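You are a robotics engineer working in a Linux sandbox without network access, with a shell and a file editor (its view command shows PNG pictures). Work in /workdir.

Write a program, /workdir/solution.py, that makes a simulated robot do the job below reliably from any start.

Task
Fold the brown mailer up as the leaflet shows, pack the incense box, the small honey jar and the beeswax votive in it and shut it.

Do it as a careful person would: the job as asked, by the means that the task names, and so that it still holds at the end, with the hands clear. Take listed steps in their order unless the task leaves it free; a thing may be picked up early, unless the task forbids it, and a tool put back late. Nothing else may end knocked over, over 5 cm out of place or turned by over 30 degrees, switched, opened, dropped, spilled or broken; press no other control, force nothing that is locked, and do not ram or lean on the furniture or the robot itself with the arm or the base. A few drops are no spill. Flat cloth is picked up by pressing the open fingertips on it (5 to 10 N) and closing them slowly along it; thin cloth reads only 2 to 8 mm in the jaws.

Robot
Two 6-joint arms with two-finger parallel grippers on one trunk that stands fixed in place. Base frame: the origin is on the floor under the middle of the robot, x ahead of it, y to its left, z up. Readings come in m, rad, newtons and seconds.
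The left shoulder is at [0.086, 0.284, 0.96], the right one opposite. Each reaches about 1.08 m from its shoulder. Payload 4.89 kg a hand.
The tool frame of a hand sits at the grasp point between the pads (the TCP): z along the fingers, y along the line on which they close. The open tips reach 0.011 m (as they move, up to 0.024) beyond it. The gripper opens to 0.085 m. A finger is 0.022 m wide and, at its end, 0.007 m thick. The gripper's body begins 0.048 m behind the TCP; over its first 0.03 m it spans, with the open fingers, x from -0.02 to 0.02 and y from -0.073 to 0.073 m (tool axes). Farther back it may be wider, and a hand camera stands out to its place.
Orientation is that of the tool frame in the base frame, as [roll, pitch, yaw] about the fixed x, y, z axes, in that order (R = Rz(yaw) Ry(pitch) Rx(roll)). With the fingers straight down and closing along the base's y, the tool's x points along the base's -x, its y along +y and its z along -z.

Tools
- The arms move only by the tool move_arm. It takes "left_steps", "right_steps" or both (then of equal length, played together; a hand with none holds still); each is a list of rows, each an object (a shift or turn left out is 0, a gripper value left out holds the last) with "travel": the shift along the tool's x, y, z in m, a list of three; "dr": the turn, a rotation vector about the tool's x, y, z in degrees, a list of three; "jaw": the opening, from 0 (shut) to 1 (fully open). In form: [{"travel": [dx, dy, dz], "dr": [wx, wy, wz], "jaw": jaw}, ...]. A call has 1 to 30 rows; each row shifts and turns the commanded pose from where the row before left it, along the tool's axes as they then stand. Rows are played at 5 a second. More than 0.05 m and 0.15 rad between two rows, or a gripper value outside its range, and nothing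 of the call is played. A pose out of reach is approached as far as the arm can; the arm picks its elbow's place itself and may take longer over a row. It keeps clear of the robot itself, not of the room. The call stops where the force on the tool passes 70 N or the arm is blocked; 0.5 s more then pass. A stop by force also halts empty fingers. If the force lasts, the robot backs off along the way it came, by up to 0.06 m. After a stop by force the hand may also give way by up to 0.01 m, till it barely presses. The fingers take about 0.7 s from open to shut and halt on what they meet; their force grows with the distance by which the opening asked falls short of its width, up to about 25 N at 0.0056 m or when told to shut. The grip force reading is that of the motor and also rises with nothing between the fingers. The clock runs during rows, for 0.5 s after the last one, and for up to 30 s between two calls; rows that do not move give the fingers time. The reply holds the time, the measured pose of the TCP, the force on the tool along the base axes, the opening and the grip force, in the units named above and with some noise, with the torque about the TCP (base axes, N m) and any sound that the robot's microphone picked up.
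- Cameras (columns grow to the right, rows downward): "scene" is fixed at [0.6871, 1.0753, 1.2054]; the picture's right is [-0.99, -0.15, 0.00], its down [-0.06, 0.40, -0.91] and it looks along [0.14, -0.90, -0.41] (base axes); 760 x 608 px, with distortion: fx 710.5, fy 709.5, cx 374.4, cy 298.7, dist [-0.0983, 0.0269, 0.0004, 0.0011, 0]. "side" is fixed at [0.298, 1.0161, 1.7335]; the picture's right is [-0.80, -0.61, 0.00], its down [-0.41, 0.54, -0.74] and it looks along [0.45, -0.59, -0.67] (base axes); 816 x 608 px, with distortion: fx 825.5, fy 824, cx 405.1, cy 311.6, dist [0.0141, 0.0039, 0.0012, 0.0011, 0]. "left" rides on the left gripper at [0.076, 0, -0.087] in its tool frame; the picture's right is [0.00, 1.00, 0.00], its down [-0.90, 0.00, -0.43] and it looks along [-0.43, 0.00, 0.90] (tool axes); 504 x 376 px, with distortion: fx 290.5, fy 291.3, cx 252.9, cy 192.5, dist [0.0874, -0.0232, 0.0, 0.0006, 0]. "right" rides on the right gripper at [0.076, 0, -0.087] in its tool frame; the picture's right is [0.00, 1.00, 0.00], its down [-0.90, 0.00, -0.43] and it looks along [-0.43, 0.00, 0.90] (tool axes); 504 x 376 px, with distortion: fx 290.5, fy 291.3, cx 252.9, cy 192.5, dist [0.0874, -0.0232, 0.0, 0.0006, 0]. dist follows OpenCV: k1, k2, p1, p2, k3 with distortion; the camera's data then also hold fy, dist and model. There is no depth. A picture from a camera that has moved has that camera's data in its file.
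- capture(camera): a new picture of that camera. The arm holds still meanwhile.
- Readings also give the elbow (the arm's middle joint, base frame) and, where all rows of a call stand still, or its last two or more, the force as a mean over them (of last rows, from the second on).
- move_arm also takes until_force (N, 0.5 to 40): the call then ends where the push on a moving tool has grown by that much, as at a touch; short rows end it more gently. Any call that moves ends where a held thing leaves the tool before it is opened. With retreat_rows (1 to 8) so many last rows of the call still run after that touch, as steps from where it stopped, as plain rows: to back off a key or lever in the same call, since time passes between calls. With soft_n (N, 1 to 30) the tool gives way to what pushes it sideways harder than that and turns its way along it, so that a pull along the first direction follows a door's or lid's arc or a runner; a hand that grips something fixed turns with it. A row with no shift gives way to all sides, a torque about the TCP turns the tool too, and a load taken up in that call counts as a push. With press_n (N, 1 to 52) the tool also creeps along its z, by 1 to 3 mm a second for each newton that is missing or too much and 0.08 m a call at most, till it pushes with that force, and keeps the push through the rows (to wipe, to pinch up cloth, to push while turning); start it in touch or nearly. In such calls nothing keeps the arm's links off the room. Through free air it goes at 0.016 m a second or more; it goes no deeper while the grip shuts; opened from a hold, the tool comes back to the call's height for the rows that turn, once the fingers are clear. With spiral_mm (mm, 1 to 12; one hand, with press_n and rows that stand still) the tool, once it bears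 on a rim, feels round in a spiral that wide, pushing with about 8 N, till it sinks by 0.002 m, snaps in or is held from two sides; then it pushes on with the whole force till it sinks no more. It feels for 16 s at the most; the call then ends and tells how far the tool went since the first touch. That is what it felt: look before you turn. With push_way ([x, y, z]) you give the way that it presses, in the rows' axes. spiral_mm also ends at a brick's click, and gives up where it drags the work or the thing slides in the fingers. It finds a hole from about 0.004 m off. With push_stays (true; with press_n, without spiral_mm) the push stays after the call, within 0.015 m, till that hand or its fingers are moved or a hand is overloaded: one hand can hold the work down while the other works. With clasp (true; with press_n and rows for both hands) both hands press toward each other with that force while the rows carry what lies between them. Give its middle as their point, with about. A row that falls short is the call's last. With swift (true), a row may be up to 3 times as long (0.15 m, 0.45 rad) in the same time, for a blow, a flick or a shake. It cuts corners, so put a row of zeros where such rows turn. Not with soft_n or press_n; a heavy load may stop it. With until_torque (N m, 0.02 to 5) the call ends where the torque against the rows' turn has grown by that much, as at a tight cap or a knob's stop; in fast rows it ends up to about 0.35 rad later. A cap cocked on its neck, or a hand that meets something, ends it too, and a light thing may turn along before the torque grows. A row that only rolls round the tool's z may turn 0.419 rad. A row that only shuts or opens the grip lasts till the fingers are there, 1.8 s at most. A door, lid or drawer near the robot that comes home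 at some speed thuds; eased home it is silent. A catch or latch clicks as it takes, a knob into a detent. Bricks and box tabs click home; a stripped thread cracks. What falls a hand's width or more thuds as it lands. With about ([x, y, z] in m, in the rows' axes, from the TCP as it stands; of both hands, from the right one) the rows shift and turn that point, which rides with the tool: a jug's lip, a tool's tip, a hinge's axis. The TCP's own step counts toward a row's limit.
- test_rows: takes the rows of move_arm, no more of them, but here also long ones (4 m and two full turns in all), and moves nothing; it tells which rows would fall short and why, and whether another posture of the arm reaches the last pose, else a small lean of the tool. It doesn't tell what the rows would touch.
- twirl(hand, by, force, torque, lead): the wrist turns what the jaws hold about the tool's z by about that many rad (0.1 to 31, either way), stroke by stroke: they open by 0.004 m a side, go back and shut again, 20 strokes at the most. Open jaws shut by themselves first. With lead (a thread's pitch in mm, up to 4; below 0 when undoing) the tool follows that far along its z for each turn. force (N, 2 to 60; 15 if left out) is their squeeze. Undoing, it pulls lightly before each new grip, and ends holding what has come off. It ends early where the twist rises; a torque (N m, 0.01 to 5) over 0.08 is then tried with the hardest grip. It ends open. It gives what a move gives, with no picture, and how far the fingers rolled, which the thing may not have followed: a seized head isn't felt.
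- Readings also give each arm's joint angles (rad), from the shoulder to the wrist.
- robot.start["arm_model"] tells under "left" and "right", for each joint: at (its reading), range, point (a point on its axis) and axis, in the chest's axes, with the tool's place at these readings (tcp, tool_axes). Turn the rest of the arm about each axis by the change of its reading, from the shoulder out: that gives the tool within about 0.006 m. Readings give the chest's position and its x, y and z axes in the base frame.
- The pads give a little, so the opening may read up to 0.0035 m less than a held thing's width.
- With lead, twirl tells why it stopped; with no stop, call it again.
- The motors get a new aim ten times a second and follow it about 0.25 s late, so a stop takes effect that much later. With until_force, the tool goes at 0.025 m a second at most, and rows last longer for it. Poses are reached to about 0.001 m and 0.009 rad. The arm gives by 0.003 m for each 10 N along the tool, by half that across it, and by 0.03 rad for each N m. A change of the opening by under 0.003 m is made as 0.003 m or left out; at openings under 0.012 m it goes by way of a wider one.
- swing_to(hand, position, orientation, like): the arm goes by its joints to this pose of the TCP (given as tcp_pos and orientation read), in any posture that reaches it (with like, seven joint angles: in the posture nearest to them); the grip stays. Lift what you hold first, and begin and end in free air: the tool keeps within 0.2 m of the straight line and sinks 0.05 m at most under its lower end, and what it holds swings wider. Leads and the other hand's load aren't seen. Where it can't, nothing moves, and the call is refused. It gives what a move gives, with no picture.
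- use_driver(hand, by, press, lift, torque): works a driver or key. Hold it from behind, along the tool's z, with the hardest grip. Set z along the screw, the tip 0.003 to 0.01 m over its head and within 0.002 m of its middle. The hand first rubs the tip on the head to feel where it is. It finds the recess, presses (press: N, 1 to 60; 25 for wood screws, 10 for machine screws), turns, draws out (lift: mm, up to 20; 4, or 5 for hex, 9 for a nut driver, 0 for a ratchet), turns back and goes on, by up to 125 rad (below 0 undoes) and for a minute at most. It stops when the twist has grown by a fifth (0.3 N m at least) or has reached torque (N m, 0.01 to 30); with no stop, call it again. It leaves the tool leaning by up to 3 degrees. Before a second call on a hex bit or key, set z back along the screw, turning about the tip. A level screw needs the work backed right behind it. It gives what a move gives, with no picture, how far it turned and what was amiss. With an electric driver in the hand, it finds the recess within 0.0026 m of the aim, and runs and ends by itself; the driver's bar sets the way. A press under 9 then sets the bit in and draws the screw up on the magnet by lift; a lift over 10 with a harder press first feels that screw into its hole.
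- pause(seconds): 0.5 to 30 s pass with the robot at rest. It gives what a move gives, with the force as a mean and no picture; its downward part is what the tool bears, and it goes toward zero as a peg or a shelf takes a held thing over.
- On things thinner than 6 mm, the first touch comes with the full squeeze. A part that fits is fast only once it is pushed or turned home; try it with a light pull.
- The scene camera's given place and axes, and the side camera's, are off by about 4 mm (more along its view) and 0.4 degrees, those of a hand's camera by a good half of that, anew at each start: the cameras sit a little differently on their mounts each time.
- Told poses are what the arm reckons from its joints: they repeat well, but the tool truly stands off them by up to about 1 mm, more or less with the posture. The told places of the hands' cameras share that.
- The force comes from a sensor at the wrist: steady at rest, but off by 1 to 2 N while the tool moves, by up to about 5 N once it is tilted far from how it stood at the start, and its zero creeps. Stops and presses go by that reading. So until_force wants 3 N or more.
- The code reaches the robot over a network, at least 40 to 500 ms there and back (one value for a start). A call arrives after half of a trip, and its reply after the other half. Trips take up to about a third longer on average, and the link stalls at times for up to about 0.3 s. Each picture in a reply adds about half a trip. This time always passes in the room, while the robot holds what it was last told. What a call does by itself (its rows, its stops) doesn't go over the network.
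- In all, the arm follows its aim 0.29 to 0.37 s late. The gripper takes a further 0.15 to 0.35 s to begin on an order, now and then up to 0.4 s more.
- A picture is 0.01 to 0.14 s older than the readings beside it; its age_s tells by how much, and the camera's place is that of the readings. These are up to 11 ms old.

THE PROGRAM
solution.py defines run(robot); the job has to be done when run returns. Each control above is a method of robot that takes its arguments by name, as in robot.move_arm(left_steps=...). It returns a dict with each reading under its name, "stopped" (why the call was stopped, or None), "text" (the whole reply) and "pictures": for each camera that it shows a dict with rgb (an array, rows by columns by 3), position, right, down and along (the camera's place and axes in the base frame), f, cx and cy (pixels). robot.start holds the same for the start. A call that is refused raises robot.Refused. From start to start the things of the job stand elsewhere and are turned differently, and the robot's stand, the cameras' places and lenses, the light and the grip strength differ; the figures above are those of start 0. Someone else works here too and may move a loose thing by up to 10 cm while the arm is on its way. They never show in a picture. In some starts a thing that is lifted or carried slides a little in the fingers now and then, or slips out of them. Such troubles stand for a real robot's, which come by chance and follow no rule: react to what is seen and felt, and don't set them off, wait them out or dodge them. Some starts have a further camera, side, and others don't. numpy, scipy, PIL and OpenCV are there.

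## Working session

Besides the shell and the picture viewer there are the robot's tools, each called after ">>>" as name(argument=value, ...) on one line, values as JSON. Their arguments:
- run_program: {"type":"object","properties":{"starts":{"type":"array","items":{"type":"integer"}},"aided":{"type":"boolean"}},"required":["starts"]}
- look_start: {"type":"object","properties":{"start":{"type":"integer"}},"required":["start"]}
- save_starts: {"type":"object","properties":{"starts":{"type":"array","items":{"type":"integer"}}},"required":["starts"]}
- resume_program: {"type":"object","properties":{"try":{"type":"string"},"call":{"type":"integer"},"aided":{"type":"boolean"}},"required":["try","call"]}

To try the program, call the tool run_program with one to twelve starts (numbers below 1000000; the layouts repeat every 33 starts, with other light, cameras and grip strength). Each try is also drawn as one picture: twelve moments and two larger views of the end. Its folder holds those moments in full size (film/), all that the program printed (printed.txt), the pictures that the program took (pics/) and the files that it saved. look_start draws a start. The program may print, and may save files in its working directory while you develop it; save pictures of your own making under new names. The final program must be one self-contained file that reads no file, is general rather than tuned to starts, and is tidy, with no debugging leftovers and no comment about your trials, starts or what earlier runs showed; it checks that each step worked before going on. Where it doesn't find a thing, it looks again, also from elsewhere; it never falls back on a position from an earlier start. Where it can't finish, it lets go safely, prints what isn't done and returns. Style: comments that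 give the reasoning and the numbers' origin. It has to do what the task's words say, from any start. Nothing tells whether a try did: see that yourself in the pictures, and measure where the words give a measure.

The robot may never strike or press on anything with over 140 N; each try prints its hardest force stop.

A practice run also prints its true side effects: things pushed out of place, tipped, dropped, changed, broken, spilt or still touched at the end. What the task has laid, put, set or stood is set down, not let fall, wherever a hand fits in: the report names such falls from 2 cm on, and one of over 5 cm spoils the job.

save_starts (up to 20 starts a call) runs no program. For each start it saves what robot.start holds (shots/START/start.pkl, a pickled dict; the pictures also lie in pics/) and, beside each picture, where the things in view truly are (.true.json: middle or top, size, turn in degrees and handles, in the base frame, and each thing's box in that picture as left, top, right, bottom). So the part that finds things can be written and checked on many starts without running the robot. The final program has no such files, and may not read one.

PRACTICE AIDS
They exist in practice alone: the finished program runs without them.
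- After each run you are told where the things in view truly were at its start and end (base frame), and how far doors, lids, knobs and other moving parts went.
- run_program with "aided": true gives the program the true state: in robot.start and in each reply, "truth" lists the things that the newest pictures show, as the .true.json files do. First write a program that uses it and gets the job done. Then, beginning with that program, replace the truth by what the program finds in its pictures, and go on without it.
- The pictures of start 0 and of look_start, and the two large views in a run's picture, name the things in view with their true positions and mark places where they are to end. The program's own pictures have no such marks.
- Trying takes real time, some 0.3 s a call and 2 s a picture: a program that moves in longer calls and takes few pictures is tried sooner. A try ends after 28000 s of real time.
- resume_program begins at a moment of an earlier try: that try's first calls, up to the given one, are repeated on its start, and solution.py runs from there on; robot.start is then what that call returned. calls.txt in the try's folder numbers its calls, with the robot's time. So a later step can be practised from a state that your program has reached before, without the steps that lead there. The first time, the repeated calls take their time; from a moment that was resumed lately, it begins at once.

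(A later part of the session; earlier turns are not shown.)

```bash
cd /workdir && cat dev/core.py
```

```text
import re
from collections import namedtuple
from contextlib import suppress
from copy import copy
from functools import cache
from itertools import chain, product

import numpy as np
import cv2
from scipy.spatial.transform import Rotation as Rot

HANDS = ("left", "right")
X, Y, Z = np.eye(3)


def unit(v):
    v = np.asarray(v, float)
    return v / np.linalg.norm(v)


def rot(axis, degrees):
    return Rot.from_rotvec(unit(axis) * np.radians(degrees)).as_matrix()


def aim(z, y):
    """Tool axes with the fingers along z, closing as nearly as may be along y."""
    z = unit(z)
    y = unit(np.asarray(y, float) - z * np.dot(y, z))
    return np.column_stack([np.cross(y, z), y, z])


def wrap(degrees):
    return (degrees + 180.0) % 360.0 - 180.0


def sind(a):
    return np.sin(np.radians(a))


def cosd(a):
    return np.cos(np.radians(a))


def heading(degrees):
    return np.array([cosd(degrees), sind(degrees), 0.0])


class Trouble(Exception):
    pass


UPPER_ARM, FOREARM, WRIST_OFFSET, WRIST_LINK, TOOL_LENGTH = 425.0, 392.0, 134.0, 100.0, 242.0
SHOULDER = np.array([60.0, 420.0, 960.0])
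JOINT_LOW = np.array([-2.9, -1.6, 0.25, -1.1, 0.17, -2.98])
JOINT_HIGH = np.array([2.9, 1.9, 2.8, 4.7, 2.9, 2.98])


def joints_for(hand, p, R):
    mirror = np.array([1.0, 1.0 if hand == "left" else -1.0, 1.0])
    x, z = mirror * R[:, 0], mirror * R[:, 2]
    wrist = mirror * p - z * TOOL_LENGTH - SHOULDER
    radius = np.hypot(wrist[0], wrist[1])
    if radius < WRIST_OFFSET + 20:
        return None
    heading = np.arctan2(wrist[1], wrist[0]) + np.arcsin(WRIST_OFFSET / radius)
    out = np.array([np.cos(heading), np.sin(heading), 0.0])
    across = np.array([-out[1], out[0], 0.0])
    pitch = np.arctan2(-z @ out, -z[2])
    link = out * np.cos(pitch) - Z * np.sin(pitch)
    far, high = (wrist - link * WRIST_LINK) @ out, (wrist - link * WRIST_LINK)[2]
    c = (far ** 2 + high ** 2 - UPPER_ARM ** 2 - FOREARM ** 2) / (2 * UPPER_ARM * FOREARM)
    if abs(c) > 1:
        return None
    elbow = np.arccos(c)
    shoulder = np.arctan2(far, high) - np.arctan2(FOREARM * np.sin(elbow), UPPER_ARM + FOREARM * c)
    return np.array([-heading, shoulder, elbow, (shoulder + elbow - pitch + 1.335) % (2 * np.pi) - 1.335,
                     np.arccos(np.clip(-z @ across, -1, 1)), np.arctan2(x @ np.cross(z, link), -x @ link)])


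def reachable(hand, p, R):
    q = joints_for(hand, p, R)
    return q is not None and bool(np.all((q > JOINT_LOW) & (q < JOINT_HIGH)))


def within_reach(hand, p, R):
    """The place drawn in toward the arm's shoulder, level, as far as it takes for the hand to get there."""
    inward = unit((SHOULDER * [1, 1 if hand == "left" else -1, 1] - p) * [1, 1, 0])
    return next((p + inward * d for d in range(0, 300, 5) if reachable(hand, p + inward * d, R)), p)


def tip_reach(gap):
    """How far the tips stand beyond the TCP: they ride on 57 mm links."""
    return np.sqrt(57.0 ** 2 - (gap / 2 - 6.0) ** 2) - 33.3


def tip_corners(gap):
    """The corners of both fingertips, in the tool frame."""
    t = tip_reach(gap)
    return np.array([[sx * x, sy * y, t - back] for sx in (-1, 1) for sy in (-1, 1)
                     for x, y, back in ((8.5, gap / 2 + 7, 0), (11, gap / 2 + 7, 2), (7.5, gap / 2 + 13, 9))])


def touching(point, R, push, gap=0.0):
    """The TCP's place at which the middle of the tips lies over `point`, seen along `push`, and they just touch it."""
    push = unit(push)
    middle = R @ [0, 0, tip_reach(gap)]
    lead = np.max(tip_corners(gap) @ R.T @ push) - middle @ push
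    return point - middle - push * lead


class Arms:
    def __init__(self, robot):
        self.robot = robot
        self.read = dict(robot.start)
        self.goal = {h: self.pose(h) for h in HANDS}
        self.gap = {h: min(85.0, self.opening(h)) for h in HANDS}
        self.clicks = 0

    def pose(self, hand):
        return (np.array(self.read[hand + "_tcp_pos"]) * 1000,
                Rot.from_euler("xyz", self.read[hand + "_orientation"]).as_matrix())

    def force(self, hand):
        return np.array(self.read[hand + "_contact_force"])

    def opening(self, hand):
        return self.read[hand + "_finger_gap"] * 1000

    def rows(self, paths, step, turn=8.0):
        """Cut equally long lists of (place, axes, gap) into poses that are one row apart."""
        rows = {h: [] for h in paths}
        last = {h: (*self.goal[h], self.gap[h]) for h in paths}
        for ways in zip(*paths.values()):
            legs = {}
            count = 1
            for h, way in zip(paths, ways):
                p, R, gap = (*way, None)[:3]
                spin = Rot.from_matrix(last[h][1].T @ R).as_rotvec()
                legs[h] = (np.asarray(p, float), spin, last[h][2] if gap is None else gap)
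                count = max(count, np.linalg.norm(p - last[h][0]) / step, np.degrees(np.linalg.norm(spin)) / turn)
            count = int(np.ceil(count - 1e-6))
            for h, (p, spin, gap) in legs.items():
                p0, R0, gap0 = last[h]
                for k in np.arange(1, count + 1) / count:
                    rows[h].append((p0 + (p - p0) * k, R0 @ Rot.from_rotvec(spin * k).as_matrix(), gap0 + (gap - gap0) * k))
                last[h] = rows[h][-1]
        return rows

    def move(self, paths, step=40.0, turn=8.0, carrying=False, **options):
        """Play the paths; True if they ran to their end, False if until_force ended them."""
        rows = self.rows(paths, step, turn)
        for h, poses in rows.items():
            for p, R, _ in poses:
                if not reachable(h, p, R):
                    raise Trouble(f"the {h} hand can't reach {np.round(p)} {np.round(R[:, 2], 2)} {joints_for(h, p, R)}")
        slips = 0
        while any(rows.values()):
            steps, before = {}, (dict(self.goal), dict(self.gap))
            for h, poses in rows.items():
                p0, R0 = self.goal[h]
                steps[h + "_steps"] = []
                for p, R, gap in poses[:30]:
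                    row = {"travel": (R0.T @ (p - p0) / 1000).tolist(),
                           "dr": Rot.from_matrix(R0.T @ R).as_rotvec(degrees=True).tolist()}
                    if abs(gap - self.gap[h]) > 1e-6:
                        row["jaw"] = float(np.clip(gap / 85, 0, 1))
                        self.gap[h] = gap
                    steps[h + "_steps"].append(row)
                    p0, R0 = p, R
                self.goal[h] = (p0, R0)
            try:
                self.read.update(self.robot.move_arm(**steps, **options))
            except self.robot.Refused as refusal:
                self.goal, self.gap = before
                raise Trouble(refusal) from None
            stopped = self.read["stopped"]
            self.clicks += sum(line.count("click") for line in self.read["text"].split("\n") if line.startswith("heard"))
            self.note(stopped)
            if stopped:
                # A stop makes the measured pose the commanded one for both hands, so a hand that pressed has let up.
                held = {h: (*self.goal[h], self.gap[h]) for h in HANDS if h not in rows}
                self.goal = {h: self.pose(h) for h in HANDS}
                if "as much as was asked" in stopped:
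                    return False
                if "left the tool" not in stopped:
                    raise Trouble(stopped)
                if carrying:
                    raise Slip(stopped)
                # Card that slides off a finger counts as a lost load too: go on from the row that was cut short.
                row = re.search(r"row (\d+)", stopped)
                done = max(int(row.group(1)) - 1, 0) if row else 30
                if (slips := slips + 1) > 6:
                    raise Trouble(stopped)
                rest = {h: poses[min(done, len(poses) - 1):] for h, poses in rows.items()}
                count = len(next(iter(rest.values())))
                rows = self.rows({**rest, **{h: [pose] * count for h, pose in held.items()}}, step, turn)
                continue
            for h in rows:
                off = np.linalg.norm(self.pose(h)[0] - self.goal[h][0])
                if "out of reach" in self.read["text"] or off > 15 + 0.5 * np.linalg.norm(self.force(h)):
                    self.goal[h] = self.pose(h)
                    raise Trouble(f"the {h} hand ended {off:.0f} mm short")
            rows = {h: poses[30:] for h, poses in rows.items()}
        return True

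    def note(self, stopped):
        pass

    def go(self, hand, p, R=None, gap=None, **options):
        return self.move({hand: [(p, self.goal[hand][1] if R is None else R, gap)]}, **options)

    def shift(self, hand, by, **options):
        return self.go(hand, self.goal[hand][0] + by, **options)

    def rest(self, hand, gap=None, rows=2):
        self.move({hand: [(*self.goal[hand], gap)] * rows})


class Slip(Trouble):
    pass


# ---------------------------------------------------------------- the blank
CARD = 3.0
HALF_LENGTH, HALF_WIDTH, WALL, WALL_TOP, INNER, LID, FLAP = 103.2, 52.6, 61.0, 7.0, 60.0, 101.6, 55.3
EAR_HINGE, WING_HINGE = 99.8, 91.6


def _mirrored(half):
    return half + [(-x, y) for x, y in reversed(half)]


def _panels():
    """name: (parent, a point of the crease, its axis, outline), all as the blank lies flat."""
    back, lid, top = HALF_WIDTH + WALL, HALF_WIDTH + WALL + LID, HALF_LENGTH + WALL
    ear = [(EAR_HINGE, 55.3), (145, 55.3), (148.5, 59), (148.5, 96), (124, 110), (EAR_HINGE, 111.5)]
    wing = [(WING_HINGE, 116), (100, 117.5), (110, 121.5), (120, 128), (131, 139.5), (140, 152), (146, 163), (146, 186),
            (141, 194), (WING_HINGE, 211)]
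    panels = {
        "base": (None, (0, 0), X, _mirrored([(HALF_LENGTH, -HALF_WIDTH), (HALF_LENGTH, HALF_WIDTH)])),
        "front wall": ("base", (0, -HALF_WIDTH), -X,
                       _mirrored([(0.1, -103), (7, -106), (10.5, -back), (100.5, -back), (100.5, -HALF_WIDTH)])),
        "back wall": ("base", (0, HALF_WIDTH), X, _mirrored([(100.5, HALF_WIDTH), (100.5, back)])),
        "lid": ("back wall", (0, back), X, _mirrored([(92.5, back), (92.5, lid)])),
        "tuck flap": ("lid", (0, lid), X, _mirrored([(87.5, lid), (87.5, 251), (85.5, 260), (78, 268), (68, lid + FLAP)])),
    }
    for name, s in (("left ", -1), ("right ", 1)):
        def put(part, parent, x, outline):
            panels[name + part] = (parent, (s * x, 0), -s * Y, [(s * u, v) for u, v in outline])
        put("front ear", "front wall", EAR_HINGE, [(x, -y) for x, y in ear])
        put("back ear", "back wall", EAR_HINGE, ear)
        put("lid wing", "lid", WING_HINGE, wing)
        put("outer wall", "base", HALF_LENGTH, [(HALF_LENGTH, -53), (top + 1, -54), (top + 1, 54), (HALF_LENGTH, 53)])
        put("wall top", name + "outer wall", top, [(top, -50), (top + WALL_TOP, -50), (top + WALL_TOP, 50), (top, 50)])
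        end = top + WALL_TOP + INNER
        put("inner wall", name + "wall top", top + WALL_TOP, [(top + WALL_TOP, -50), (end, -47), (end, 47), (top + WALL_TOP, 50)])
    return panels


PANELS = _panels()


def panel_frames(angles):
    """For each panel (R, t): the flat blank's point (x, y, 0) goes to R p + t in the mailer's frame, z = 0 on the table."""
    frames = {}
    for name, (parent, at, axis, _) in PANELS.items():
        if parent is None:
            frames[name] = (np.eye(3), Z * CARD / 2)
            continue
        R, t = frames[parent]
        fold, at = rot(axis, angles.get(name, 0.0)), np.array([*at, 0.0])
        frames[name] = (R @ fold, t + R @ (at - fold @ at))
    return frames


class Place:
    """Where the mailer stands: x along its length, y toward the lid, the origin on the table under its middle."""

    def __init__(self, x, y, yaw, z=740.0):
        self.origin, self.yaw, self.R = np.array([x, y, z], float), yaw, rot(Z, yaw)

    def at(self, p):
        return self.origin + np.asarray(p, float) @ self.R.T

    def local(self, p):
        return (np.asarray(p, float) - self.origin) @ self.R

    def path(self, poses):
        return [(self.at(p), self.R @ R, *gap) for p, R, *gap in poses]
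```

```bash
cd /workdir && sed -n 1,380p dev/job.py
```

```text
# ---------------------------------------------------------------- the bench
GIVE = 2.4
PIVOT, SWEEP = np.array([0, 25.0, 0]), 258.0
SIGN = {"left": 1, "right": -1}


def other(hand):
    return HANDS[hand == "left"]


class Bench:
    """What is known about the table and the things on it, and how the hands get about and look there."""

    def __init__(self, robot):
        self.robot, self.arms = robot, Arms(robot)
        self.cameras = {h: Camera() for h in HANDS}
        self.mailer, self.locked, self.goods, self.views = {"z": USUAL_TABLE}, set(), {}, []
        self.edge = self.lane = self.trouble = None

    @property
    def table(self):
        return self.mailer["z"]

    @property
    def place(self):
        return Place(*(self.mailer[k] for k in ("x", "y", "yaw", "z")))

    @property
    def hands(self):
        """The nearer arm, which gets the longer reaches, and the other one."""
        return HANDS if self.lane > 0 else HANDS[::-1]

    def fold(self, name):
        return self.mailer.get(name, 0.0)

    def side_of(self, hand):
        """+1 if that arm is on the side of the mailer's +x."""
        return 1 if self.place.R[1, 0] * SIGN[hand] > 0 else -1

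    def hand_for(self, point):
        return HANDS[int(point[1] < self.lane)]

    def world(self, hand, poses):
        return self.place.path(mirror(self.side_of(hand), poses))

    def play(self, hand, poses, **options):
        return self.arms.move({hand: self.world(hand, poses)}, **options)

    def travel(self, targets, height=None):
        """Up to that height over the table, across and down again; targets is {hand: (place, axes, gap)}."""
        z = self.table + (height or (275 if self.fold("back wall") > 20 else 120))
        paths = {}
        for h, (p, R, gap) in targets.items():
            p0, R0 = self.arms.goal[h]
            paths[h] = [(np.r_[p0[:2], max(p0[2], z)], R0), (np.r_[p[:2], max(p[2], z)], R, gap), (p, R)]
        self.arms.move({h: [(within_reach(h, p, R), R, gap) for p, R, gap in rows[:-1]] + rows[-1:]
                        for h, rows in self.arms.rows(paths, 35.0).items()})

    def approach(self, hand, pose, height=None):
        self.travel({hand: self.world(hand, [pose])[0]}, height)

    def aside(self, *hands):
        self.travel({h: (np.array([self.edge - 70, self.lane + SIGN[h] * 330, self.table + 300]), DOWN, None) for h in hands})

    def press(self, spots, force):
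        """Set fingertips down with that force; spots is {hand: (the TCP's place at the touch, axes, gap)}."""
        arms = self.arms
        self.travel({h: (p + Z * 8, R, gap) for h, (p, R, gap) in spots.items()})
        zero = {h: arms.force(h) for h in spots}
        arms.move({h: [(p - Z, R)] for h, (p, R, _) in spots.items()}, step=4)
        for _ in range(6):
            felt = {h: arms.force(h) - zero[h] for h in spots}
            if all(f[2] > 0.85 * force and np.hypot(*f[:2]) < 1.5 + 0.12 * force for f in felt.values()):
                break
            steps = {h: np.r_[f[:2] * 0.25, -min((force - f[2]) / GIVE, 4 if f[2] < 2 else 14)] for h, f in felt.items()}
            arms.move({h: [(arms.goal[h][0] + d, arms.goal[h][1])] for h, d in steps.items()}, step=5)
        self.note("pressed", *spots)
        if any(f[2] < 0.5 * force or abs(arms.pose(h)[0][2] - spots[h][0][2]) > 10 for h, f in felt.items()):
            raise Trouble("the fingertips didn't land where they should")

    def lift(self, *hands, by=40):
        arms = self.arms
        arms.move({h: [(within_reach(h, arms.pose(h)[0] + Z * up, arms.goal[h][1]), arms.goal[h][1]) for up in (3, by)] for h in hands})

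    def drag(self, ways, force):
        """Pressed fingertips take what lies under them along; ways is {hand: [(point, axes), ...]}. Gives the height felt."""
        arms = self.arms
        self.press({h: (touching(*way[0], -Z), way[0][1], 0.0) for h, way in ways.items()}, force)
        arms.move({h: [(p + arms.goal[h][0] - way[0][0], R) for p, R in way[1:]] for h, way in ways.items()}, step=15)
        felt = np.mean([(tip_corners(0) @ R.T + p)[:, 2].min() for p, R in map(arms.pose, ways)])
        self.lift(*ways)
        return felt

    def withdraw(self):
        """Free both hands from whatever they touch: loosen a grip and draw back along the fingers."""
        arms = self.arms
        for h in HANDS:
            p, R = arms.pose(h)
            if arms.opening(h) > arms.gap[h] + 1.5:
                arms.move({h: [(p, R, arms.opening(h) + 12)] * 3})
        for h in sorted(HANDS, key=lambda h: -arms.pose(h)[0][2]):
            p, R = arms.pose(h)
            if p[2] < self.table + 270:
                arms.go(h, within_reach(h, p - R[:, 2] * 60, R), R, step=15)

    def attempt(self, action, *args):
        """Whether the action ran through; if not, the hands are drawn back and the reason is kept."""
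        try:
            action(*args)
            return True
        except Trouble as trouble:
            self.trouble = trouble
            self.note(f"retry after: {trouble}")
            self.withdraw()
            return False

    # ------------------------------------------------------------ looking
    def glance(self, *hands):
        arms = self.arms
        arms.move({h: [arms.goal[h]] for h in hands})
        return [View(self.robot.capture(camera=h)["pictures"][h], self.cameras[h], (*arms.pose(h), arms.opening(h))) for h in hands]

    def surveys(self):
        """Sets of four pictures from high up, each of which covers all that the arms can reach."""
        for x in (656.0, 600.0, 720.0):
            self.views = []
            for y in (170, 520):
                self.travel({h: (np.array([x, SIGN[h] * y, self.table + 395]), leaning(-X, 7), 85.0) for h in HANDS}, 300)
                self.views += self.glance(*HANDS)
            yield self.views

    def watches(self):
        """Pairs of pictures of the lane, each from another spot."""
        for shift in ((0, 0, 0), (-60, 0, 60), (40, 0, 40)):
            self.travel({h: (np.array([self.edge + 121, self.lane + SIGN[h] * 115, self.table + 315]) + shift,
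                             rot(X, -14 * SIGN[h]) @ DOWN, 85.0) for h in HANDS})
            self.views = self.glance(*HANDS)
            yield self.views

    def goods_in_view(self, known):
        return find_goods(self.views, self.mailer, known, np.arange(self.edge + 10, 1200, 3), np.arange(-950, 950, 3))

    def find_things(self):
        for views in self.surveys():
            guess, _ = search_mailer(views, self.mailer, np.arange(-180, 180, 5), np.arange(500, 1150, 6), np.arange(-750, 750, 6))
            state, agree, share = fit(views, mailer_shape, guess, {"x": 20, "y": 20, "z": 25, "yaw": 5}, card_maps)
            if agree > 150 and share > 0.4:
                self.mailer, self.edge = state, table_edge(views, state["z"]) or self.edge
                self.goods.update(self.goods_in_view({}) if self.edge else {})
                if len(self.goods) == len(GOODS):
                    self.lane = np.copysign(100.0, state["y"])
                    self.note(f"found {share:.2f}")
                    return
        raise Trouble("the flat mailer, the three goods and the table's edge weren't all found")

    def look(self, choices=None):
        """Measure where the mailer stands and how its folds are; `choices` lists the angles that a fold may now have."""
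        choices = {name: angles for name, angles in (choices or {}).items() if name not in self.locked}
        loose = {name: 8.0 for name in PANELS if name in self.mailer and name not in self.locked}
        if "back wall" in self.mailer:
            loose["lid"] = 3.0
        for views in chain(self.watches(), self.surveys()):
            if state := locate_mailer(views, self.mailer, loose, choices):
                self.mailer = state
                self.note("look")
                return
        raise Trouble("the mailer is lost from sight")

    def calibrate(self):
        """A camera's error on its mount turns with the hand, so turned views of one blank tell it from the blank's place."""
        views = list(self.views)
        for turn, y, z in ((80, 190, 190), (-80, 175, 170)):
            self.travel({h: (np.array([self.edge + 135, self.lane + SIGN[h] * y, self.table + z]), rot(Z, -SIGN[h] * turn) @ DOWN, 85.0)
                         for h in HANDS})
            views += self.glance(*HANDS)
        state, _, share = fit(views, mailer_shape, self.mailer, {"x": 10, "y": 10, "yaw": 3}, card_maps, calibrate=True)
        if share < 0.7:
            for camera in self.cameras.values():
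                camera.mount = np.zeros(6)
            raise Trouble("the pictures of the blank don't agree")
        self.mailer, self.edge = state, table_edge(views[:2], self.table) or self.edge
        self.note(f"calibrated {share:.2f}")


# ---------------------------------------------------------------- the goods
PACKING_LEAN = 10.0
TRAY = [((s * 100, 0, 0), (5.5, 54, 65)) for s in (-1, 1)] + [((0, -HALF_WIDTH, 0), (105, 2, 63)), ((0, HALF_WIDTH, 0), (148, 4, 222))]
Grasp = namedtuple("Grasp", "hand toward lean width gap")


def radius_of(name):
    return np.linalg.norm(GOODS[name][0], axis=1).max()


class Packer(Bench):
    def foot(self, name):
        return np.array([self.goods[name]["x"], self.goods[name]["y"], self.table + CARD * self.in_tray(name)])

    def in_tray(self, name):
        x, y, _ = self.place.local([self.goods[name]["x"], self.goods[name]["y"], 0])
        return bool(self.locked) and abs(x) < HALF_LENGTH and abs(y) < HALF_WIDTH

    def clearance(self, points, but):
        """How near each point is to the tray, and to the goods but that one."""
        points = np.asarray(points, float)
        gaps = [np.full(points.shape[:-1], np.inf)]
        for name in self.goods.keys() - {but}:
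            inside = Place(*self.foot(name)[:2], self.goods[name]["yaw"], self.foot(name)[2]).local(points)
            half = np.r_[np.max(GOODS[name][0], 0), GOODS[name][1]]
            gaps.append(np.linalg.norm(np.maximum(abs(inside) - half, 0), axis=-1))
        if self.fold("back wall") > 20:
            gaps += [np.linalg.norm(np.maximum(abs(self.place.local(points) - middle) - half, 0), axis=-1) for middle, half in TRAY]
        return np.min(gaps, 0)

    def plan_grasp(self, name, hand, packing=False):
        """The best way for that hand to take a thing, or None; to pack, only one lean and width will do."""
        foot, yaw, width = self.foot(name), self.goods[name]["yaw"], GOODS[name][2]
        ways = [(t, width) for t in range(0, 360, 10)]
        if name == INCENSE:
            ways = [(yaw, width), (yaw + 180, width)] + ([] if packing else [(yaw + 90, 70.0), (yaw - 90, 70.0)])
        if self.in_tray(name):
            ways = [way for way in ways if abs(wrap(way[0] - self.place.yaw + 90)) < 35]
        options = []
        for (toward, width), lean, spare in product(ways, [PACKING_LEAN] if packing else [10, 20, 30, 38], (28, 9)):
            p, R = grasp_pose(name, foot, toward, lean, width)
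            if not all(reachable(hand, p + d, R) for d in (-Z * 5, R[:, 2] * 8 + Z * 55, R[:, 2] * -80 + Z * 20)):
                continue
            gap, q = min(width + spare, 85.0), joints_for(hand, p, R)
            stages = [(gap, back) for back in (80, 45, 20, 0)] + [((gap + width) / 2, 0), (width, 0)]
            clear = self.clearance(np.vstack([hand_outline(g) @ R.T + p - R[:, 2] * back for g, back in stages]), name).min()
            if clear > 1 and abs(q[5]) < 2.6:
                cost = lean / 12 + abs(q[5]) + max(18 - clear, 0) / 4 + (width > 60) * 1.5 + max(0.8 - q[2], 0) * 4 + (spare < 20) * 3
                options.append((cost, Grasp(hand, wrap(toward), lean, width, gap)))
        return min(options)[1] if options else None

    def find_again(self, name):
        """Look for one of the goods about the mailer, then all over the table."""
        self.look()
        for tried, _ in enumerate(chain([self.views], self.surveys())):
            # At the last, the others' places are in doubt as well.
            found = self.goods_in_view(self.goods if tried < 3 else {}).get(name)
            # A poor likeness is believed only near the way from where the thing was to the tray.
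            if found and (found["merit"] > 0.45 or distance_to_path([found["x"], found["y"]], [self.foot(name), self.place.origin]) < 130):
                self.goods[name] = found
                self.note(f"refound {name} {found['merit']:.2f}")
                return
        raise Trouble(f"the {name} is lost from sight")

    def grasp(self, name, plan):
        """Look at the thing from close by and take it; False if it isn't where the plan had it."""
        arms, (hand, toward, lean, width, gap), was = self.arms, plan, self.goods[name]
        p, R = grasp_pose(name, self.foot(name), toward, lean, width)
        self.aside(other(hand))
        self.travel({hand: (p - R[:, 2] * 80 + Z * 20, R, gap if self.in_tray(name) else 85.0)})
        # From here the front wall hides part of what is in the tray, which has just been seen from above anyway.
        if not self.in_tray(name):
            now = find_goods(self.glance(hand), self.mailer, self.goods, *(np.arange(-150, 151, 3) + was[k] for k in "xy")).get(name)
            if now is None:
                raise Trouble(f"the {name} isn't where it was")
            self.goods[name], turned = now, wrap(2 * (now["yaw"] - was["yaw"])) / 2 * (name == INCENSE)
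            self.note(f"close look at {name} {now['merit']:.2f}")
            if apart(now, was) > 9 or abs(turned) > 8:
                return False
            p, R = grasp_pose(name, self.foot(name), toward + turned, lean, width)
        arms.move({hand: [(p - R[:, 2] * back, R, gap) for back in (70, 55, 55)]})
        if arms.go(hand, p, step=5, until_force=6):
            arms.rest(hand, width - 12, rows=4)
            self.note(f"gripped {name}", hand)
            if width - 3.5 < arms.opening(hand) < width + 3:
                return True
            arms.rest(hand, gap, rows=3)
        raise Trouble(f"the {name} didn't come between the fingers")

    def carry(self, name, plan, way, toward):
        """Take the held thing's foot through the points of `way`, stand it on the last and let go."""
        arms, hand = self.arms, plan.hand
        p, R = grasp_pose(name, way[-1], toward, plan.lean, plan.width)
        start, R0 = arms.goal[hand]
        path = [(start + way[0] - self.foot(name), R0), *((p + point - way[-1], R) for point in way[1:-1])]
        try:
            arms.move({hand: path}, step=30, carrying=True)
            if arms.opening(hand) < plan.width - 3.5:
                raise Slip(f"the {name} left the fingers")
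            if arms.go(hand, p + Z * 12, step=5, until_force=6, carrying=True):
                arms.go(hand, p - Z * 8, step=1.5, until_force=3, carrying=True)
            self.note(f"set {name} {arms.pose(hand)[0][2] - p[2]:.1f}", hand)
            if arms.pose(hand)[0][2] > p[2] + 14:
                raise Trouble(f"the {name} met something on the way down")
            self.goods[name].update(x=way[-1][0], y=way[-1][1], yaw=toward + 90 * (plan.width > 60))
        except Slip:
            self.note("slip")
            raise
        except Trouble:
            # Still held, it goes back the way it came and is stood where it was.
            reached = np.argmin([np.linalg.norm(point - arms.pose(hand)[0]) for point, _ in path])
            with suppress(Trouble):
                arms.move({hand: path[reached::-1]}, step=30)
            arms.go(hand, np.r_[arms.goal[hand][0][:2], start[2] - 8], step=2.5, until_force=4)
            raise
        finally:
            arms.rest(hand, plan.width + 7, rows=4)
            self.lift(hand, by=50)

    def carrying_height(self, name, way):
        """A thing that slips should have little way to fall, so it stays low unless another stands in the way."""
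        crowded = any(distance_to_path(self.foot(n), way) < 115 and not self.in_tray(n) for n in self.goods if n != name)
        return Z * (52 if crowded else 14)

    def slide(self, name, to):
        """Draw a thing that can't be gripped where it stands by the fingertips on its top; False if there is no way to."""
        by = to - self.foot(name)
        top = self.foot(name) + Z * GOODS[name][1] + unit(by) * (15 if name == INCENSE else 0)
        options = []
        for hand, toward, lean in product(HANDS, range(0, 360, 15), (10, 30, 48)):
            R = leaning(heading(toward), lean)
            poses = [(touching(top + by * k, R, -Z), R) for k in (0, 0.5, 1)]
            if all(reachable(hand, p + Z * up, R) for p, _ in poses for up in (-8, 10)) and abs(joints_for(hand, *poses[0])[5]) < 2.6:
                clear = self.clearance([hand_outline(0) @ R.T + p + Z * up for p, _ in poses for up in (0, 30, 60)], name).min()
                options += [(lean / 12 + max(18 - clear, 0) / 4 + (hand != self.hand_for(top)) * 9, hand, toward, lean)] * int(clear > 2)
        if not options:
            return False
        _, hand, toward, lean = min(options)
        R = leaning(heading(toward), lean)
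        self.note(f"slide {name} {min(options)} by {by}")
        self.aside(*HANDS)
        self.drag({hand: [(top, R), (top + by, R)]}, 6)
        self.find_again(name)
        return True

    def parking_spots(self, name, keep_off):
        """Bare spots of table, nearest first, from which the thing can be packed; keep_off(points) rules others out."""
        views, radius = self.views if len(self.views) == 4 else next(self.surveys()), radius_of(name)
        spots = grid(np.arange(self.edge + 70, 1000, 15), np.arange(-750, 750, 15), self.table).reshape(-1, 3)
        ring = np.array([heading(t) * r for t in range(0, 360, 30) for r in (radius / 2, radius + 22)])
        bare = carve(views, spots[:, None] + ring, lambda v: ~v.table).mean(1) < -0.9
        spots = spots[bare & ~keep_off(spots) & (self.clearance(spots, name) > radius + 55)]
        spots = spots[np.argsort(np.linalg.norm(spots - self.foot(name), axis=1) + 0.5 * spots[:, 0])]
        return [s for s in spots if reachable(self.hand_for(s), *grasp_pose(name, s + X * 25 + Z * 60, 180, PACKING_LEAN, 45))]

    def park(self, name, keep_off):
        """One go at bringing the thing to a free spot."""
        foot, spots = self.foot(name), self.parking_spots(name, keep_off)
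        plans = {h: self.plan_grasp(name, h) for h in HANDS}
        for spot in spots:
            if plan := plans[self.hand_for(spot)]:
                # Held across its length, the incense box has to be set down with the hand turned aside.
                toward = 180 if plan.width < 60 else 90 * SIGN[plan.hand]
                low = self.carrying_height(name, [foot, spot])
                passing = self.clearance(np.linspace(foot, spot, 30) + low, name)
                if reachable(plan.hand, *grasp_pose(name, spot + Z * 55, toward, plan.lean, plan.width)) and passing.min() > min(passing[0] - 3, 60 - low[2]):
                    self.note(f"park {name} {plan} at {spot}")
                    if self.grasp(name, plan):
                        self.carry(name, plan, [self.foot(name) + low, spot + low, spot], toward)
                    return
        for spot in spots:
            to = foot + unit(spot - foot) * min(np.linalg.norm(spot - foot), 90)
            passing = self.clearance(np.linspace(foot, to, 10), name)
            if passing.min() > min(passing[0] - 3, radius_of(name) + 5) and self.slide(name, to):
                return
        raise Trouble(f"the {name} can't be brought to a free spot")

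    def swept(self, points, radius):
        """Which points the blank comes nearer to than that, as it slides to the lane and is turned there."""
        near = distance_to_path(points, [(self.edge + 100, self.lane), (self.edge + 175, self.lane)]) < SWEEP + radius
        if self.fold("back wall") > 20:
            return near
        outline = _corners(mailer_shape(self.mailer))[::3, :2]
        by = np.array([self.edge + 130, self.lane]) - self.place.at(PIVOT)[:2]
        return near | (distance_to_path(np.asarray(points)[..., None, :2] - outline, [(0, 0), by]).min(-1) < radius)

    def clear_room(self):
        """Move aside those goods that stand where the blank and the hands have to go."""
        for name, seen in self.goods_in_view(self.goods).items():
            if seen["merit"] > 0.5 and 15 < apart(seen, self.goods[name]) < 130:
                self.note(f"retry: {name} moved")
                self.goods[name] = seen
        for _ in range(12):
            names = [n for n in GOODS if self.swept(self.foot(n), radius_of(n) + 12)]
```

```bash
cd /workdir && sed -n 380,760p dev/job.py
```

```text
            names = [n for n in GOODS if self.swept(self.foot(n), radius_of(n) + 12)]
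            if not names:
                return
            name = min(names, key=lambda n: self.goods[n]["x"])
            if not self.attempt(self.park, name, lambda spots: self.swept(spots, radius_of(name) + 30)):
                self.find_again(name)
        raise Trouble(f"the goods couldn't be moved out of the way: {self.trouble}")

    def slot(self, name):
        """Where in the tray the thing is to stand."""
        x = {n: self.place.local(self.foot(n))[0] for n in GOODS}
        # The tray is filled toward the jar's side, so that the jar isn't carried over the others.
        side = np.copysign(1, -x[INCENSE] if self.in_tray(INCENSE) else x[JAR])
        slots = {INCENSE: (-60, 4), VOTIVE: (0, 20), JAR: (50, -11)}
        if self.in_tray(VOTIVE) and side * x[VOTIVE] > 36:
            # Slipped into the jar's end, the votive can't be gripped again, so the two change places.
            slots.update({VOTIVE: (64, 0), JAR: (0, 20)})
        return np.array([side * slots[name][0], slots[name][1], CARD])

    def stowed(self, name):
        """Whether the thing stands in the tray clear of where the wings and the flap go down."""
        x, y, _ = self.place.local(_corners(good_shape(name)(self.goods[name]))).T
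        return self.in_tray(name) and abs(x).max() < WING_HINGE - 3 and y.min() > 9 - HALF_WIDTH and np.ptp(x) < 56

    def packed(self, name):
        """Whether the thing is stowed and leaves room for the fingers that bring the next; none comes after the jar."""
        here, slot = self.place.local(self.foot(name)), self.slot(name)
        roomy = abs(here[0]) > abs(slot[0]) - 5 if slot[0] else np.linalg.norm(here - slot) < 10
        return self.stowed(name) and (roomy or name == JAR)

    def pack(self, name):
        """One go at bringing the thing to its slot."""
        P, inside, hand = self.place, self.in_tray(name), self.hand_for(self.foot(name))
        here, slot = P.local(self.foot(name)), self.slot(name)
        if self.stowed(name) and slot[0]:
            return self.push_to_end(hand, here, slot[0])
        plan = self.plan_grasp(name, hand, packing=True)
        if inside and not plan:
            raise Trouble(f"the {name} can't be gripped where it lies in the tray")
        if not plan or not inside and abs(here[0]) < 200:
            self.park(name, lambda spots: abs(spots[:, 1] - self.lane) < 260)
        elif self.grasp(name, plan):
            self.note(f"pack {name} {plan}")
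            foot, slot = self.foot(name), P.at([np.clip(slot[0], -25, 25), *slot[1:]] if name == INCENSE else slot)
            if inside:
                way = [foot + Z * 14, slot + Z * 14, slot]
            else:
                # The hand passes the upright lid's wing on its outside, rises there and crosses the side wall.
                wide, over = self.side_of(hand) * 245, Z * (WALL + 20)
                way = [foot, P.at([wide, here[1], 0]) if abs(here[0]) < 245 else foot, P.at([wide, 0, 0])]
                way = [*(np.array(way) + self.carrying_height(name, way)), way[-1] + Z * CARD + over, slot + over, slot]
            self.carry(name, plan, way, P.yaw - 90)
            self.find_again(name)

    def push_to_end(self, hand, here, x):
        """The knuckles don't fit beside the end wall, so shut fingers push a thing the rest of the way there."""
        R, y = leaning(-Y, PACKING_LEAN), np.clip(here[1], -20, 20)
        tips = self.place.path([(np.array([middle - np.sign(x) * behind, y, z]) - R[:, 2] * tip_reach(0), R, 0.0)
                                for middle, behind, z in ((here[0], 39, 60), (here[0], 39, 12), (x, 31, 12), (x, 38, 12), (x, 38, 70))])
        self.aside(other(hand))
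        self.travel({hand: tips[0]})
        self.arms.move({hand: tips[1:3]}, step=6, until_force=6)
        self.note("pushed", hand)
        self.arms.move({hand: tips[3:]}, step=15)
        self.look()


# ---------------------------------------------------------------- the job
FLATTEN = 162.0


class Job(Packer):
    def until(self, done, action, choices=None, tries=3):
        """Do the action and look, again and again till done() holds."""
        self.trouble = "it didn't stay as it was put"
        for _ in range(tries):
            self.attempt(action)
            self.look(choices)
            if done():
                return
            self.note("again")
        raise Trouble(self.trouble)

    def lay_lid_forward(self):
        """Bring the flat blank to the lane and turn its lid out over the table's edge."""
        def way():
            start, turn = self.place.at(PIVOT + Z * CARD), wrap(90 - self.mailer["yaw"])
            return start, np.array([self.edge + (175 if abs(turn) < 50 else 130), self.lane, start[2]]), turn

        def near(x, y, yaw):
            start, to, turn = way()
            return all(abs(np.r_[(to - start)[:2], turn]) < (x, y, yaw))

        def bring():
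            start, to, _ = way()
            hand = self.hand_for(start) if abs(start[1] - self.lane) > 45 else self.hands[0]
            felt = self.drag({hand: [(start, DOWN), (start + (to - start) * 1.12, DOWN)]}, 14)
            self.mailer.update(x=self.mailer["x"] + to[0] - start[0], y=self.mailer["y"] + to[1] - start[1], z=felt - CARD)

        def swivel():
            self.clear_room()
            if not near(80, 60, 360):
                return bring()
            start, to, turn = way()
            stroke = np.clip(turn * 1.25, -70, 70)
            steps = [(start + (to - start) * k, rot(Z, stroke * (k - 0.5))) for k in np.linspace(0, 1, 2 + int(abs(stroke) / 5))]
            self.drag({h: [(middle + R @ Y * SIGN[h] * 120, R @ DOWN) for middle, R in steps] for h in HANDS}, 14)
            yaw = self.mailer["yaw"] + stroke / 1.3
            self.mailer.update(zip("xy", to - rot(Z, yaw) @ PIVOT), yaw=yaw)

        self.until(lambda: near(70, 45, 360), bring, tries=5)
        self.until(lambda: self.cameras["left"].mount.any(), self.calibrate)
        self.until(lambda: near(7, 15, 3), swivel, tries=12)

    def move_by_flap(self, x, within=11):
        """Take the upright tuck flap from above and slide the mailer till its front faces the robot, that far on the table."""
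        arms, hand, goal = self.arms, self.hands[0], Place(self.edge + x, self.lane, -90, self.table)
        misses = []

        def there():
            return abs(wrap(goal.yaw - self.place.yaw)) < 3 and all(abs(self.place.origin - goal.origin)[:2] < (within, 15))

        def flap(state):
            R, t = panel_frames(state)["tuck flap"]
            return R @ [0, HALF_WIDTH + WALL + LID + 34, 0] + t

        def slide():
            P, turn = self.place, wrap(goal.yaw - self.place.yaw)
            # The creases give before the base follows, so what is missing near the goal is added to the flap's way.
            if np.linalg.norm(goal.origin - P.origin) < 30:
                misses.append(goal.origin - P.origin)
            after = {**self.mailer, "x": goal.origin[0], "y": self.lane, "yaw": goal.yaw}
            if not self.locked:
                after["back wall"] = 88.0
            start, end = P.at(flap(self.mailer)), goal.at(flap(after)) + sum(misses)
            paths = [[(start + (end - start) * k, rot(Z, P.yaw + t * k + roll) @ DOWN) for k in np.linspace(0, 1, 2 + int(abs(t) / 15))]
                     for roll in (0, 180) for t in (turn, turn - np.sign(turn) * 360) if abs(t) < 200]
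            path = min(paths, key=lambda path: max(abs(joints_for(hand, *pose)[5]) for pose in path))
            self.aside(other(hand))
            self.travel({hand: (*path[0], 85.0)})
            self.pinch(hand)
            arms.move({hand: path}, step=20)
            arms.move({hand: [(*path[-1], gap) for gap in (20, 60, 60)]})
            self.mailer = after

        if not there():
            self.until(there, slide, tries=5)

    def pinch(self, hand, thickness=CARD):
        self.arms.move({hand: [(*self.arms.goal[hand], min(gap, self.arms.gap[hand])) for gap in (40, 15, 0, 0, 0)]})
        self.note("pinch", hand)
        if abs(self.arms.opening(hand) - thickness) > 1.5 + thickness / 10:
            raise Trouble("the card isn't between the fingers")

    def stroke(self, hand, end, there, back, arrive=True):
        """Come up along the fingers, sweep through the knots `there`, dwell, ease off through `back` and draw away."""
        arms = self.arms
        there, back = (self.place.path(sweep(end, knots)) for knots in (there, [there[-1], *back]))
        before, after = ((p - R[:, 2] * 20, R, 0.0) for p, R, _ in (there[0], back[-1]))
        if arrive:
            self.travel({hand: (before[0] - X * 10, *before[1:])}, 100)
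        arms.move({hand: [before, *there]}, step=25)
        for _ in range(6):
            if (short := arms.pose(hand)[0][2] - there[-1][0][2]) < 0.7 or arms.force(hand)[2] > 45:
                break
            arms.shift(hand, -Z * min(short + 1, 4))
        arms.rest(hand, rows=4)
        self.note("bent", *HANDS)
        arms.move({hand: [*back, after]}, step=30)

    def raise_long_wall(self, end):
        which, (pusher, holder) = "back" if end > 0 else "front", self.hands
        ears = [f"{side} {which} ear" for side in HANDS]

        def bend():
            s = self.side_of(holder)
            R, x = leaning(self.place.R @ X * s, 36), s * (55 if end > 0 else 60)
            self.aside(pusher)
            self.press({holder: (touching(self.place.at([s * 140, -24 if end > 0 else 8, CARD]), R, -Z), R, 0.0)}, 32)
            over, back = [on_wall(125, x), on_wall(FLATTEN, x, 51)], [on_wall(125, x), on_wall(72, x)]
            self.mailer[which + " wall"] = 94.0
            if end > 0:
                self.stroke(pusher, end, [*(under_edge(f, 218, 30, x) for f in (-3, 15, 30)), (55, 200, 11, 30, x), (132, 198, 9, 85, x)],
                            [(52, 200, 12, 22, x)])
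                self.stroke(pusher, end, [on_wall(55, x), *over], back, arrive=False)
            else:
                self.stroke(pusher, end, [*(under_edge(f, WALL, 42, x) for f in (-8, 17, 42)), on_wall(77, x), *over], back)
            self.arms.shift(pusher, -X * 40)
            self.lift(holder)

        self.clear_room()
        self.mailer.update(dict.fromkeys(ears, -40.0))
        self.until(lambda: self.fold(which + " wall") > 86, bend, {which + " wall": (0, 40, 70, 94), **dict.fromkeys(ears, (0, -40))})

    def hold_base(self, hand):
        R = rot(Y, 12) @ rot(X, 10) @ aim(-Z, -X)
        self.press({hand: self.world(hand, [(touching(np.array([40.0, 0, CARD]), R, -Z), R, 0.0)])[0]}, 20)

    def fold_ears(self, hand):
        ears = {1: f"{hand} back ear", -1: f"{hand} front ear"}

        def bend():
            self.aside(hand)
            self.hold_base(other(hand))
            for end, away in ((1, np.array([45.0, 15, 15])), (-1, np.array([0.0, -25, 15]))):
                there = [ear_pose(end, fold) for fold in np.linspace(-60, 155, 15)]
                back = [ear_pose(end, fold) for fold in (130, 110, 90, 70)]
                self.approach(hand, (there[0][0] + away, there[0][1], 0.0), 110)
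                self.play(hand, there + there[-1:] * 3, step=25)
                self.note("ear", *HANDS)
                self.play(hand, back + [(back[-1][0] + [60, -5 * end, 25], back[-1][1], 0.0)])
            self.aside(hand)

        self.clear_room()
        self.move_by_flap(25)
        self.until(lambda: min(map(self.fold, ears.values())) > 68, bend, dict.fromkeys(ears.values(), (-40, 20, 84)))

    def fold_side(self, hand):
        arms, holder = self.arms, other(hand)
        astride, R, _ = roll_pose(90, 180, 180)
        parts = [f"{hand} {part}" for part in ("outer wall", "wall top", "inner wall")]

        def hold():
            if not self.locked:
                return self.hold_base(holder)
            # On the base the knuckles would land on the finished wall, so that wall is gripped instead.
            self.approach(holder, (astride + Z * 35, R, 30.0))
            self.play(holder, [(astride + Z * 4, R, 30.0)], until_force=6)
            self.pinch(holder, WALL_TOP + CARD)
            arms.shift(holder, -Z * 2)

        def roll():
            self.aside(hand)
            hold()
            there = [side_pose(f, 0) for f in np.linspace(-4, 90, 10)] + [side_pose(90, f) for f in np.linspace(15, 105, 7)]
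            back = [side_pose(*f) for f in ((90, 80), (88, 55), (65, 50), (38, 45))]
            self.approach(hand, (there[0][0] - Y * 25, there[0][1], 0.0), 100)
            self.play(hand, there + there[-1:] * 3, step=25)
            self.note("side over", *HANDS)
            self.play(hand, back + [(back[-1][0] + [25, -25, 10], back[-1][1], 0.0)])
            there = [roll_pose(f, 55, 80) for f in (30, 50, 70, 90)]
            self.approach(hand, there[0], 150)
            arms.clicks = 0
            self.play(hand, there + [roll_pose(90, f, f) for f in range(80, 161, 10)], step=20)
            self.note("rolled", *HANDS)
            for _ in range(3):
                self.play(hand, [(astride + Z * 3, R, 14.0)] + [(astride + Z * 4, R, 0.0)] * 3)
                self.note("pinched", hand)
                for depth in range(6, 28, 4) if arms.opening(hand) < 10.5 else ():
                    self.play(hand, [(astride - Z * depth, R, 0.0)] * 2, step=4)
                    self.note(f"down {depth}", hand)
                    if arms.clicks >= 2 or arms.force(hand)[2] > 54:
                        break
                arms.go(hand, arms.pose(hand)[0], step=8)
                if arms.clicks >= 2:
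                    self.locked.update(parts, (f"{hand} front ear", f"{hand} back ear", "back wall", "front wall"))
                    self.mailer.update(dict.fromkeys(self.locked, 90.0))
                    return self.withdraw()
                self.play(hand, [(astride, R, 24.0)] * 2)
            raise Trouble(f"the {hand} wall's tabs didn't click home")

        self.clear_room()
        self.until(lambda: parts[2] in self.locked, roll, {parts[0]: (0, 45, 90), parts[1]: (0, 45, 90)})

    def pack_all(self):
        self.move_by_flap(102, 15)
        for _ in range(20):
            self.goods.update({name: seen for name, seen in self.goods_in_view(self.goods).items() if self.in_tray(name)})
            name = next((n for n in GOODS if not self.packed(n)), None)
            if name is None:
                return
            if not self.attempt(self.pack, name):
                self.find_again(name)
        raise Trouble(f"the {name} couldn't be packed: {self.trouble}")

    def fold_wing(self, hand):
        holder, wing = other(hand), f"{hand} lid wing"

        def bend():
            self.aside(hand)
            p, R, _ = flap_pose(0, 0, -11, 25)
            self.approach(holder, (p + Z * 40, R, 60.0))
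            self.play(holder, [(p, R, 60.0)], until_force=5)
            self.pinch(holder)
            there = [wing_pose(f) for f in np.linspace(-10, 168, 15)]
            back = [wing_pose(f) for f in (140, 120, 100, 80, 72)]
            self.approach(hand, (there[0][0] + [20, 15, 15], there[0][1], 0.0), 170)
            self.play(hand, there + there[-1:] * 3, step=25)
            self.note("wing over", *HANDS)
            self.play(hand, back + [(back[-1][0] + [50, 0, 20], back[-1][1], 0.0)])
            self.aside(hand)
            self.play(holder, [(p, R, 30.0), (p, R, 40.0), (p + Z * 90, R, 40.0)])

        self.until(lambda: self.fold(wing) > 84, bend, {wing: (0, 45, 90)})

    def hold_tray(self):
        self.aside(self.hands[0])
        self.press({self.hands[1]: self.world(self.hands[1], [wall_top_pose()])[0]}, 22)

    def bend_flap(self):
        hand, holder = self.hands

        def bend():
            now = np.array([self.fold("lid"), min(self.fold("tuck flap"), 55, 85 - self.fold("lid"))])
            # The lid is leant back meanwhile: with the hand level, the forearm's end would meet the table's edge.
            over = (-32 - 0.4 * max(now[0], 0), 114)
            self.hold_tray()
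            self.approach(hand, flap_pose(*now, 52, 0, 60.0))
            self.play(hand, [flap_pose(*now, 22, 0, 60.0)])
            self.pinch(hand)
            self.play(hand, [flap_pose(*f, 22, 0) for f in [*np.linspace(now, over, 15), *[over] * 3]])
            self.note("flap bent", *HANDS)
            self.play(hand, [flap_pose(*f, 22, 0) for f in np.linspace(over, (0, 62), 8)])
            self.play(hand, [flap_pose(0, 62, 22, 0, gap) for gap in (20, 40, 40)] + [flap_pose(0, 62, 70, 0, 40)])
            self.lift(holder)

        self.until(lambda: self.fold("tuck flap") > 48 and self.fold("lid") < 30, bend, {"lid": (48, 20, 0), "tuck flap": (0, 30, 60)})

    def tuck_flap(self):
        arms, hand = self.arms, self.hands[0]
        behind = [behind_pose(lid, np.interp(lid, [0, 40], [14, 25]), 72, np.interp(lid, [0, 44], [-13, -24]))
                  for lid in np.linspace(self.fold("lid") - 9, 44, 6)]
        self.approach(hand, behind[0])
        # The jaws narrow while the front tip is still above the flap: past its edge, they would squeeze it edge to edge.
        self.play(hand, behind + [behind_pose(44, 25, gap, -24) for gap in (62, 52, 52, 52, 52)], step=15)
        self.note("wings in", *HANDS)
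        self.play(hand, [astride_pose(*f) for f in np.linspace((44, 58, 25, 30), (50, 126, 30, 30), 7)], step=8, turn=5)
        self.note("astride", *HANDS)
        if arms.opening(hand) < 38:
            before = arms.force(hand)[2]
            self.play(hand, [astride_pose(lid, 126, 30, 30) for lid in (58, 66)], step=8, turn=5)
            self.note("flap in", *HANDS)
            if arms.force(hand)[2] < before + 7:
                return
        arms.rest(hand, 75, rows=4)
        raise Trouble("the flap didn't go in behind the front wall")

    def shut(self):
        hand = self.hands[0]

        def close():
            if self.fold("lid") < 65 and (self.fold("lid") > 34 or self.fold("tuck flap") < 48):
                self.bend_flap()
            self.hold_tray()
            if self.fold("lid") < 65:
                self.tuck_flap()
            else:
                self.approach(hand, behind_pose(60, 30, 50, 25))
            self.play(hand, [behind_pose(67, 30, 50, 25)] * 2
                      + [behind_pose(lid, d, 50, 15) for lid, d in ((74, 27), (81, 24), (90, 22), (97, 22), (97, 22))], step=5)
            self.note("home", *HANDS)
            self.lift(*HANDS)

        def down():
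            # Seen from above, the side walls hide the lid's last 12 degrees; seen from low beside the box they don't.
            self.travel({h: (self.place.origin + [0, SIGN[h] * 200, 190], leaning(Y * SIGN[h], 30), 85.0) for h in HANDS})
            state = locate_mailer(self.glance(*HANDS), self.mailer, {}, {"lid": (70, 80, 90)})
            self.note(f"low look {state and state['lid']}")
            self.aside(*HANDS)
            return state is not None and state["lid"] > 84

        self.until(lambda: self.fold("lid") > 65 and down(), close, {"lid": (0, 25, 48, 70, 90), "tuck flap": (35, 58, 88)}, tries=5)

    def steps(self):
        first, second = (lambda: self.hands[0]), (lambda: self.hands[1])
        return [("find", self.find_things), ("clear", self.clear_room), ("lay", self.lay_lid_forward),
                ("back", lambda: self.raise_long_wall(1)), ("turn", lambda: self.move_by_flap(25, 9)),
                ("front", lambda: self.raise_long_wall(-1)),
                ("ears1", lambda: self.fold_ears(second())), ("ears2", lambda: self.fold_ears(first())),
                ("side1", lambda: self.fold_side(first())), ("side2", lambda: self.fold_side(second())),
                ("pack", self.pack_all), *((h + " wing", lambda h=h: self.fold_wing(h)) for h in HANDS),
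                ("flap", self.bend_flap), ("shut", self.shut)]

    def note(self, tag, *hands):
        pass
```

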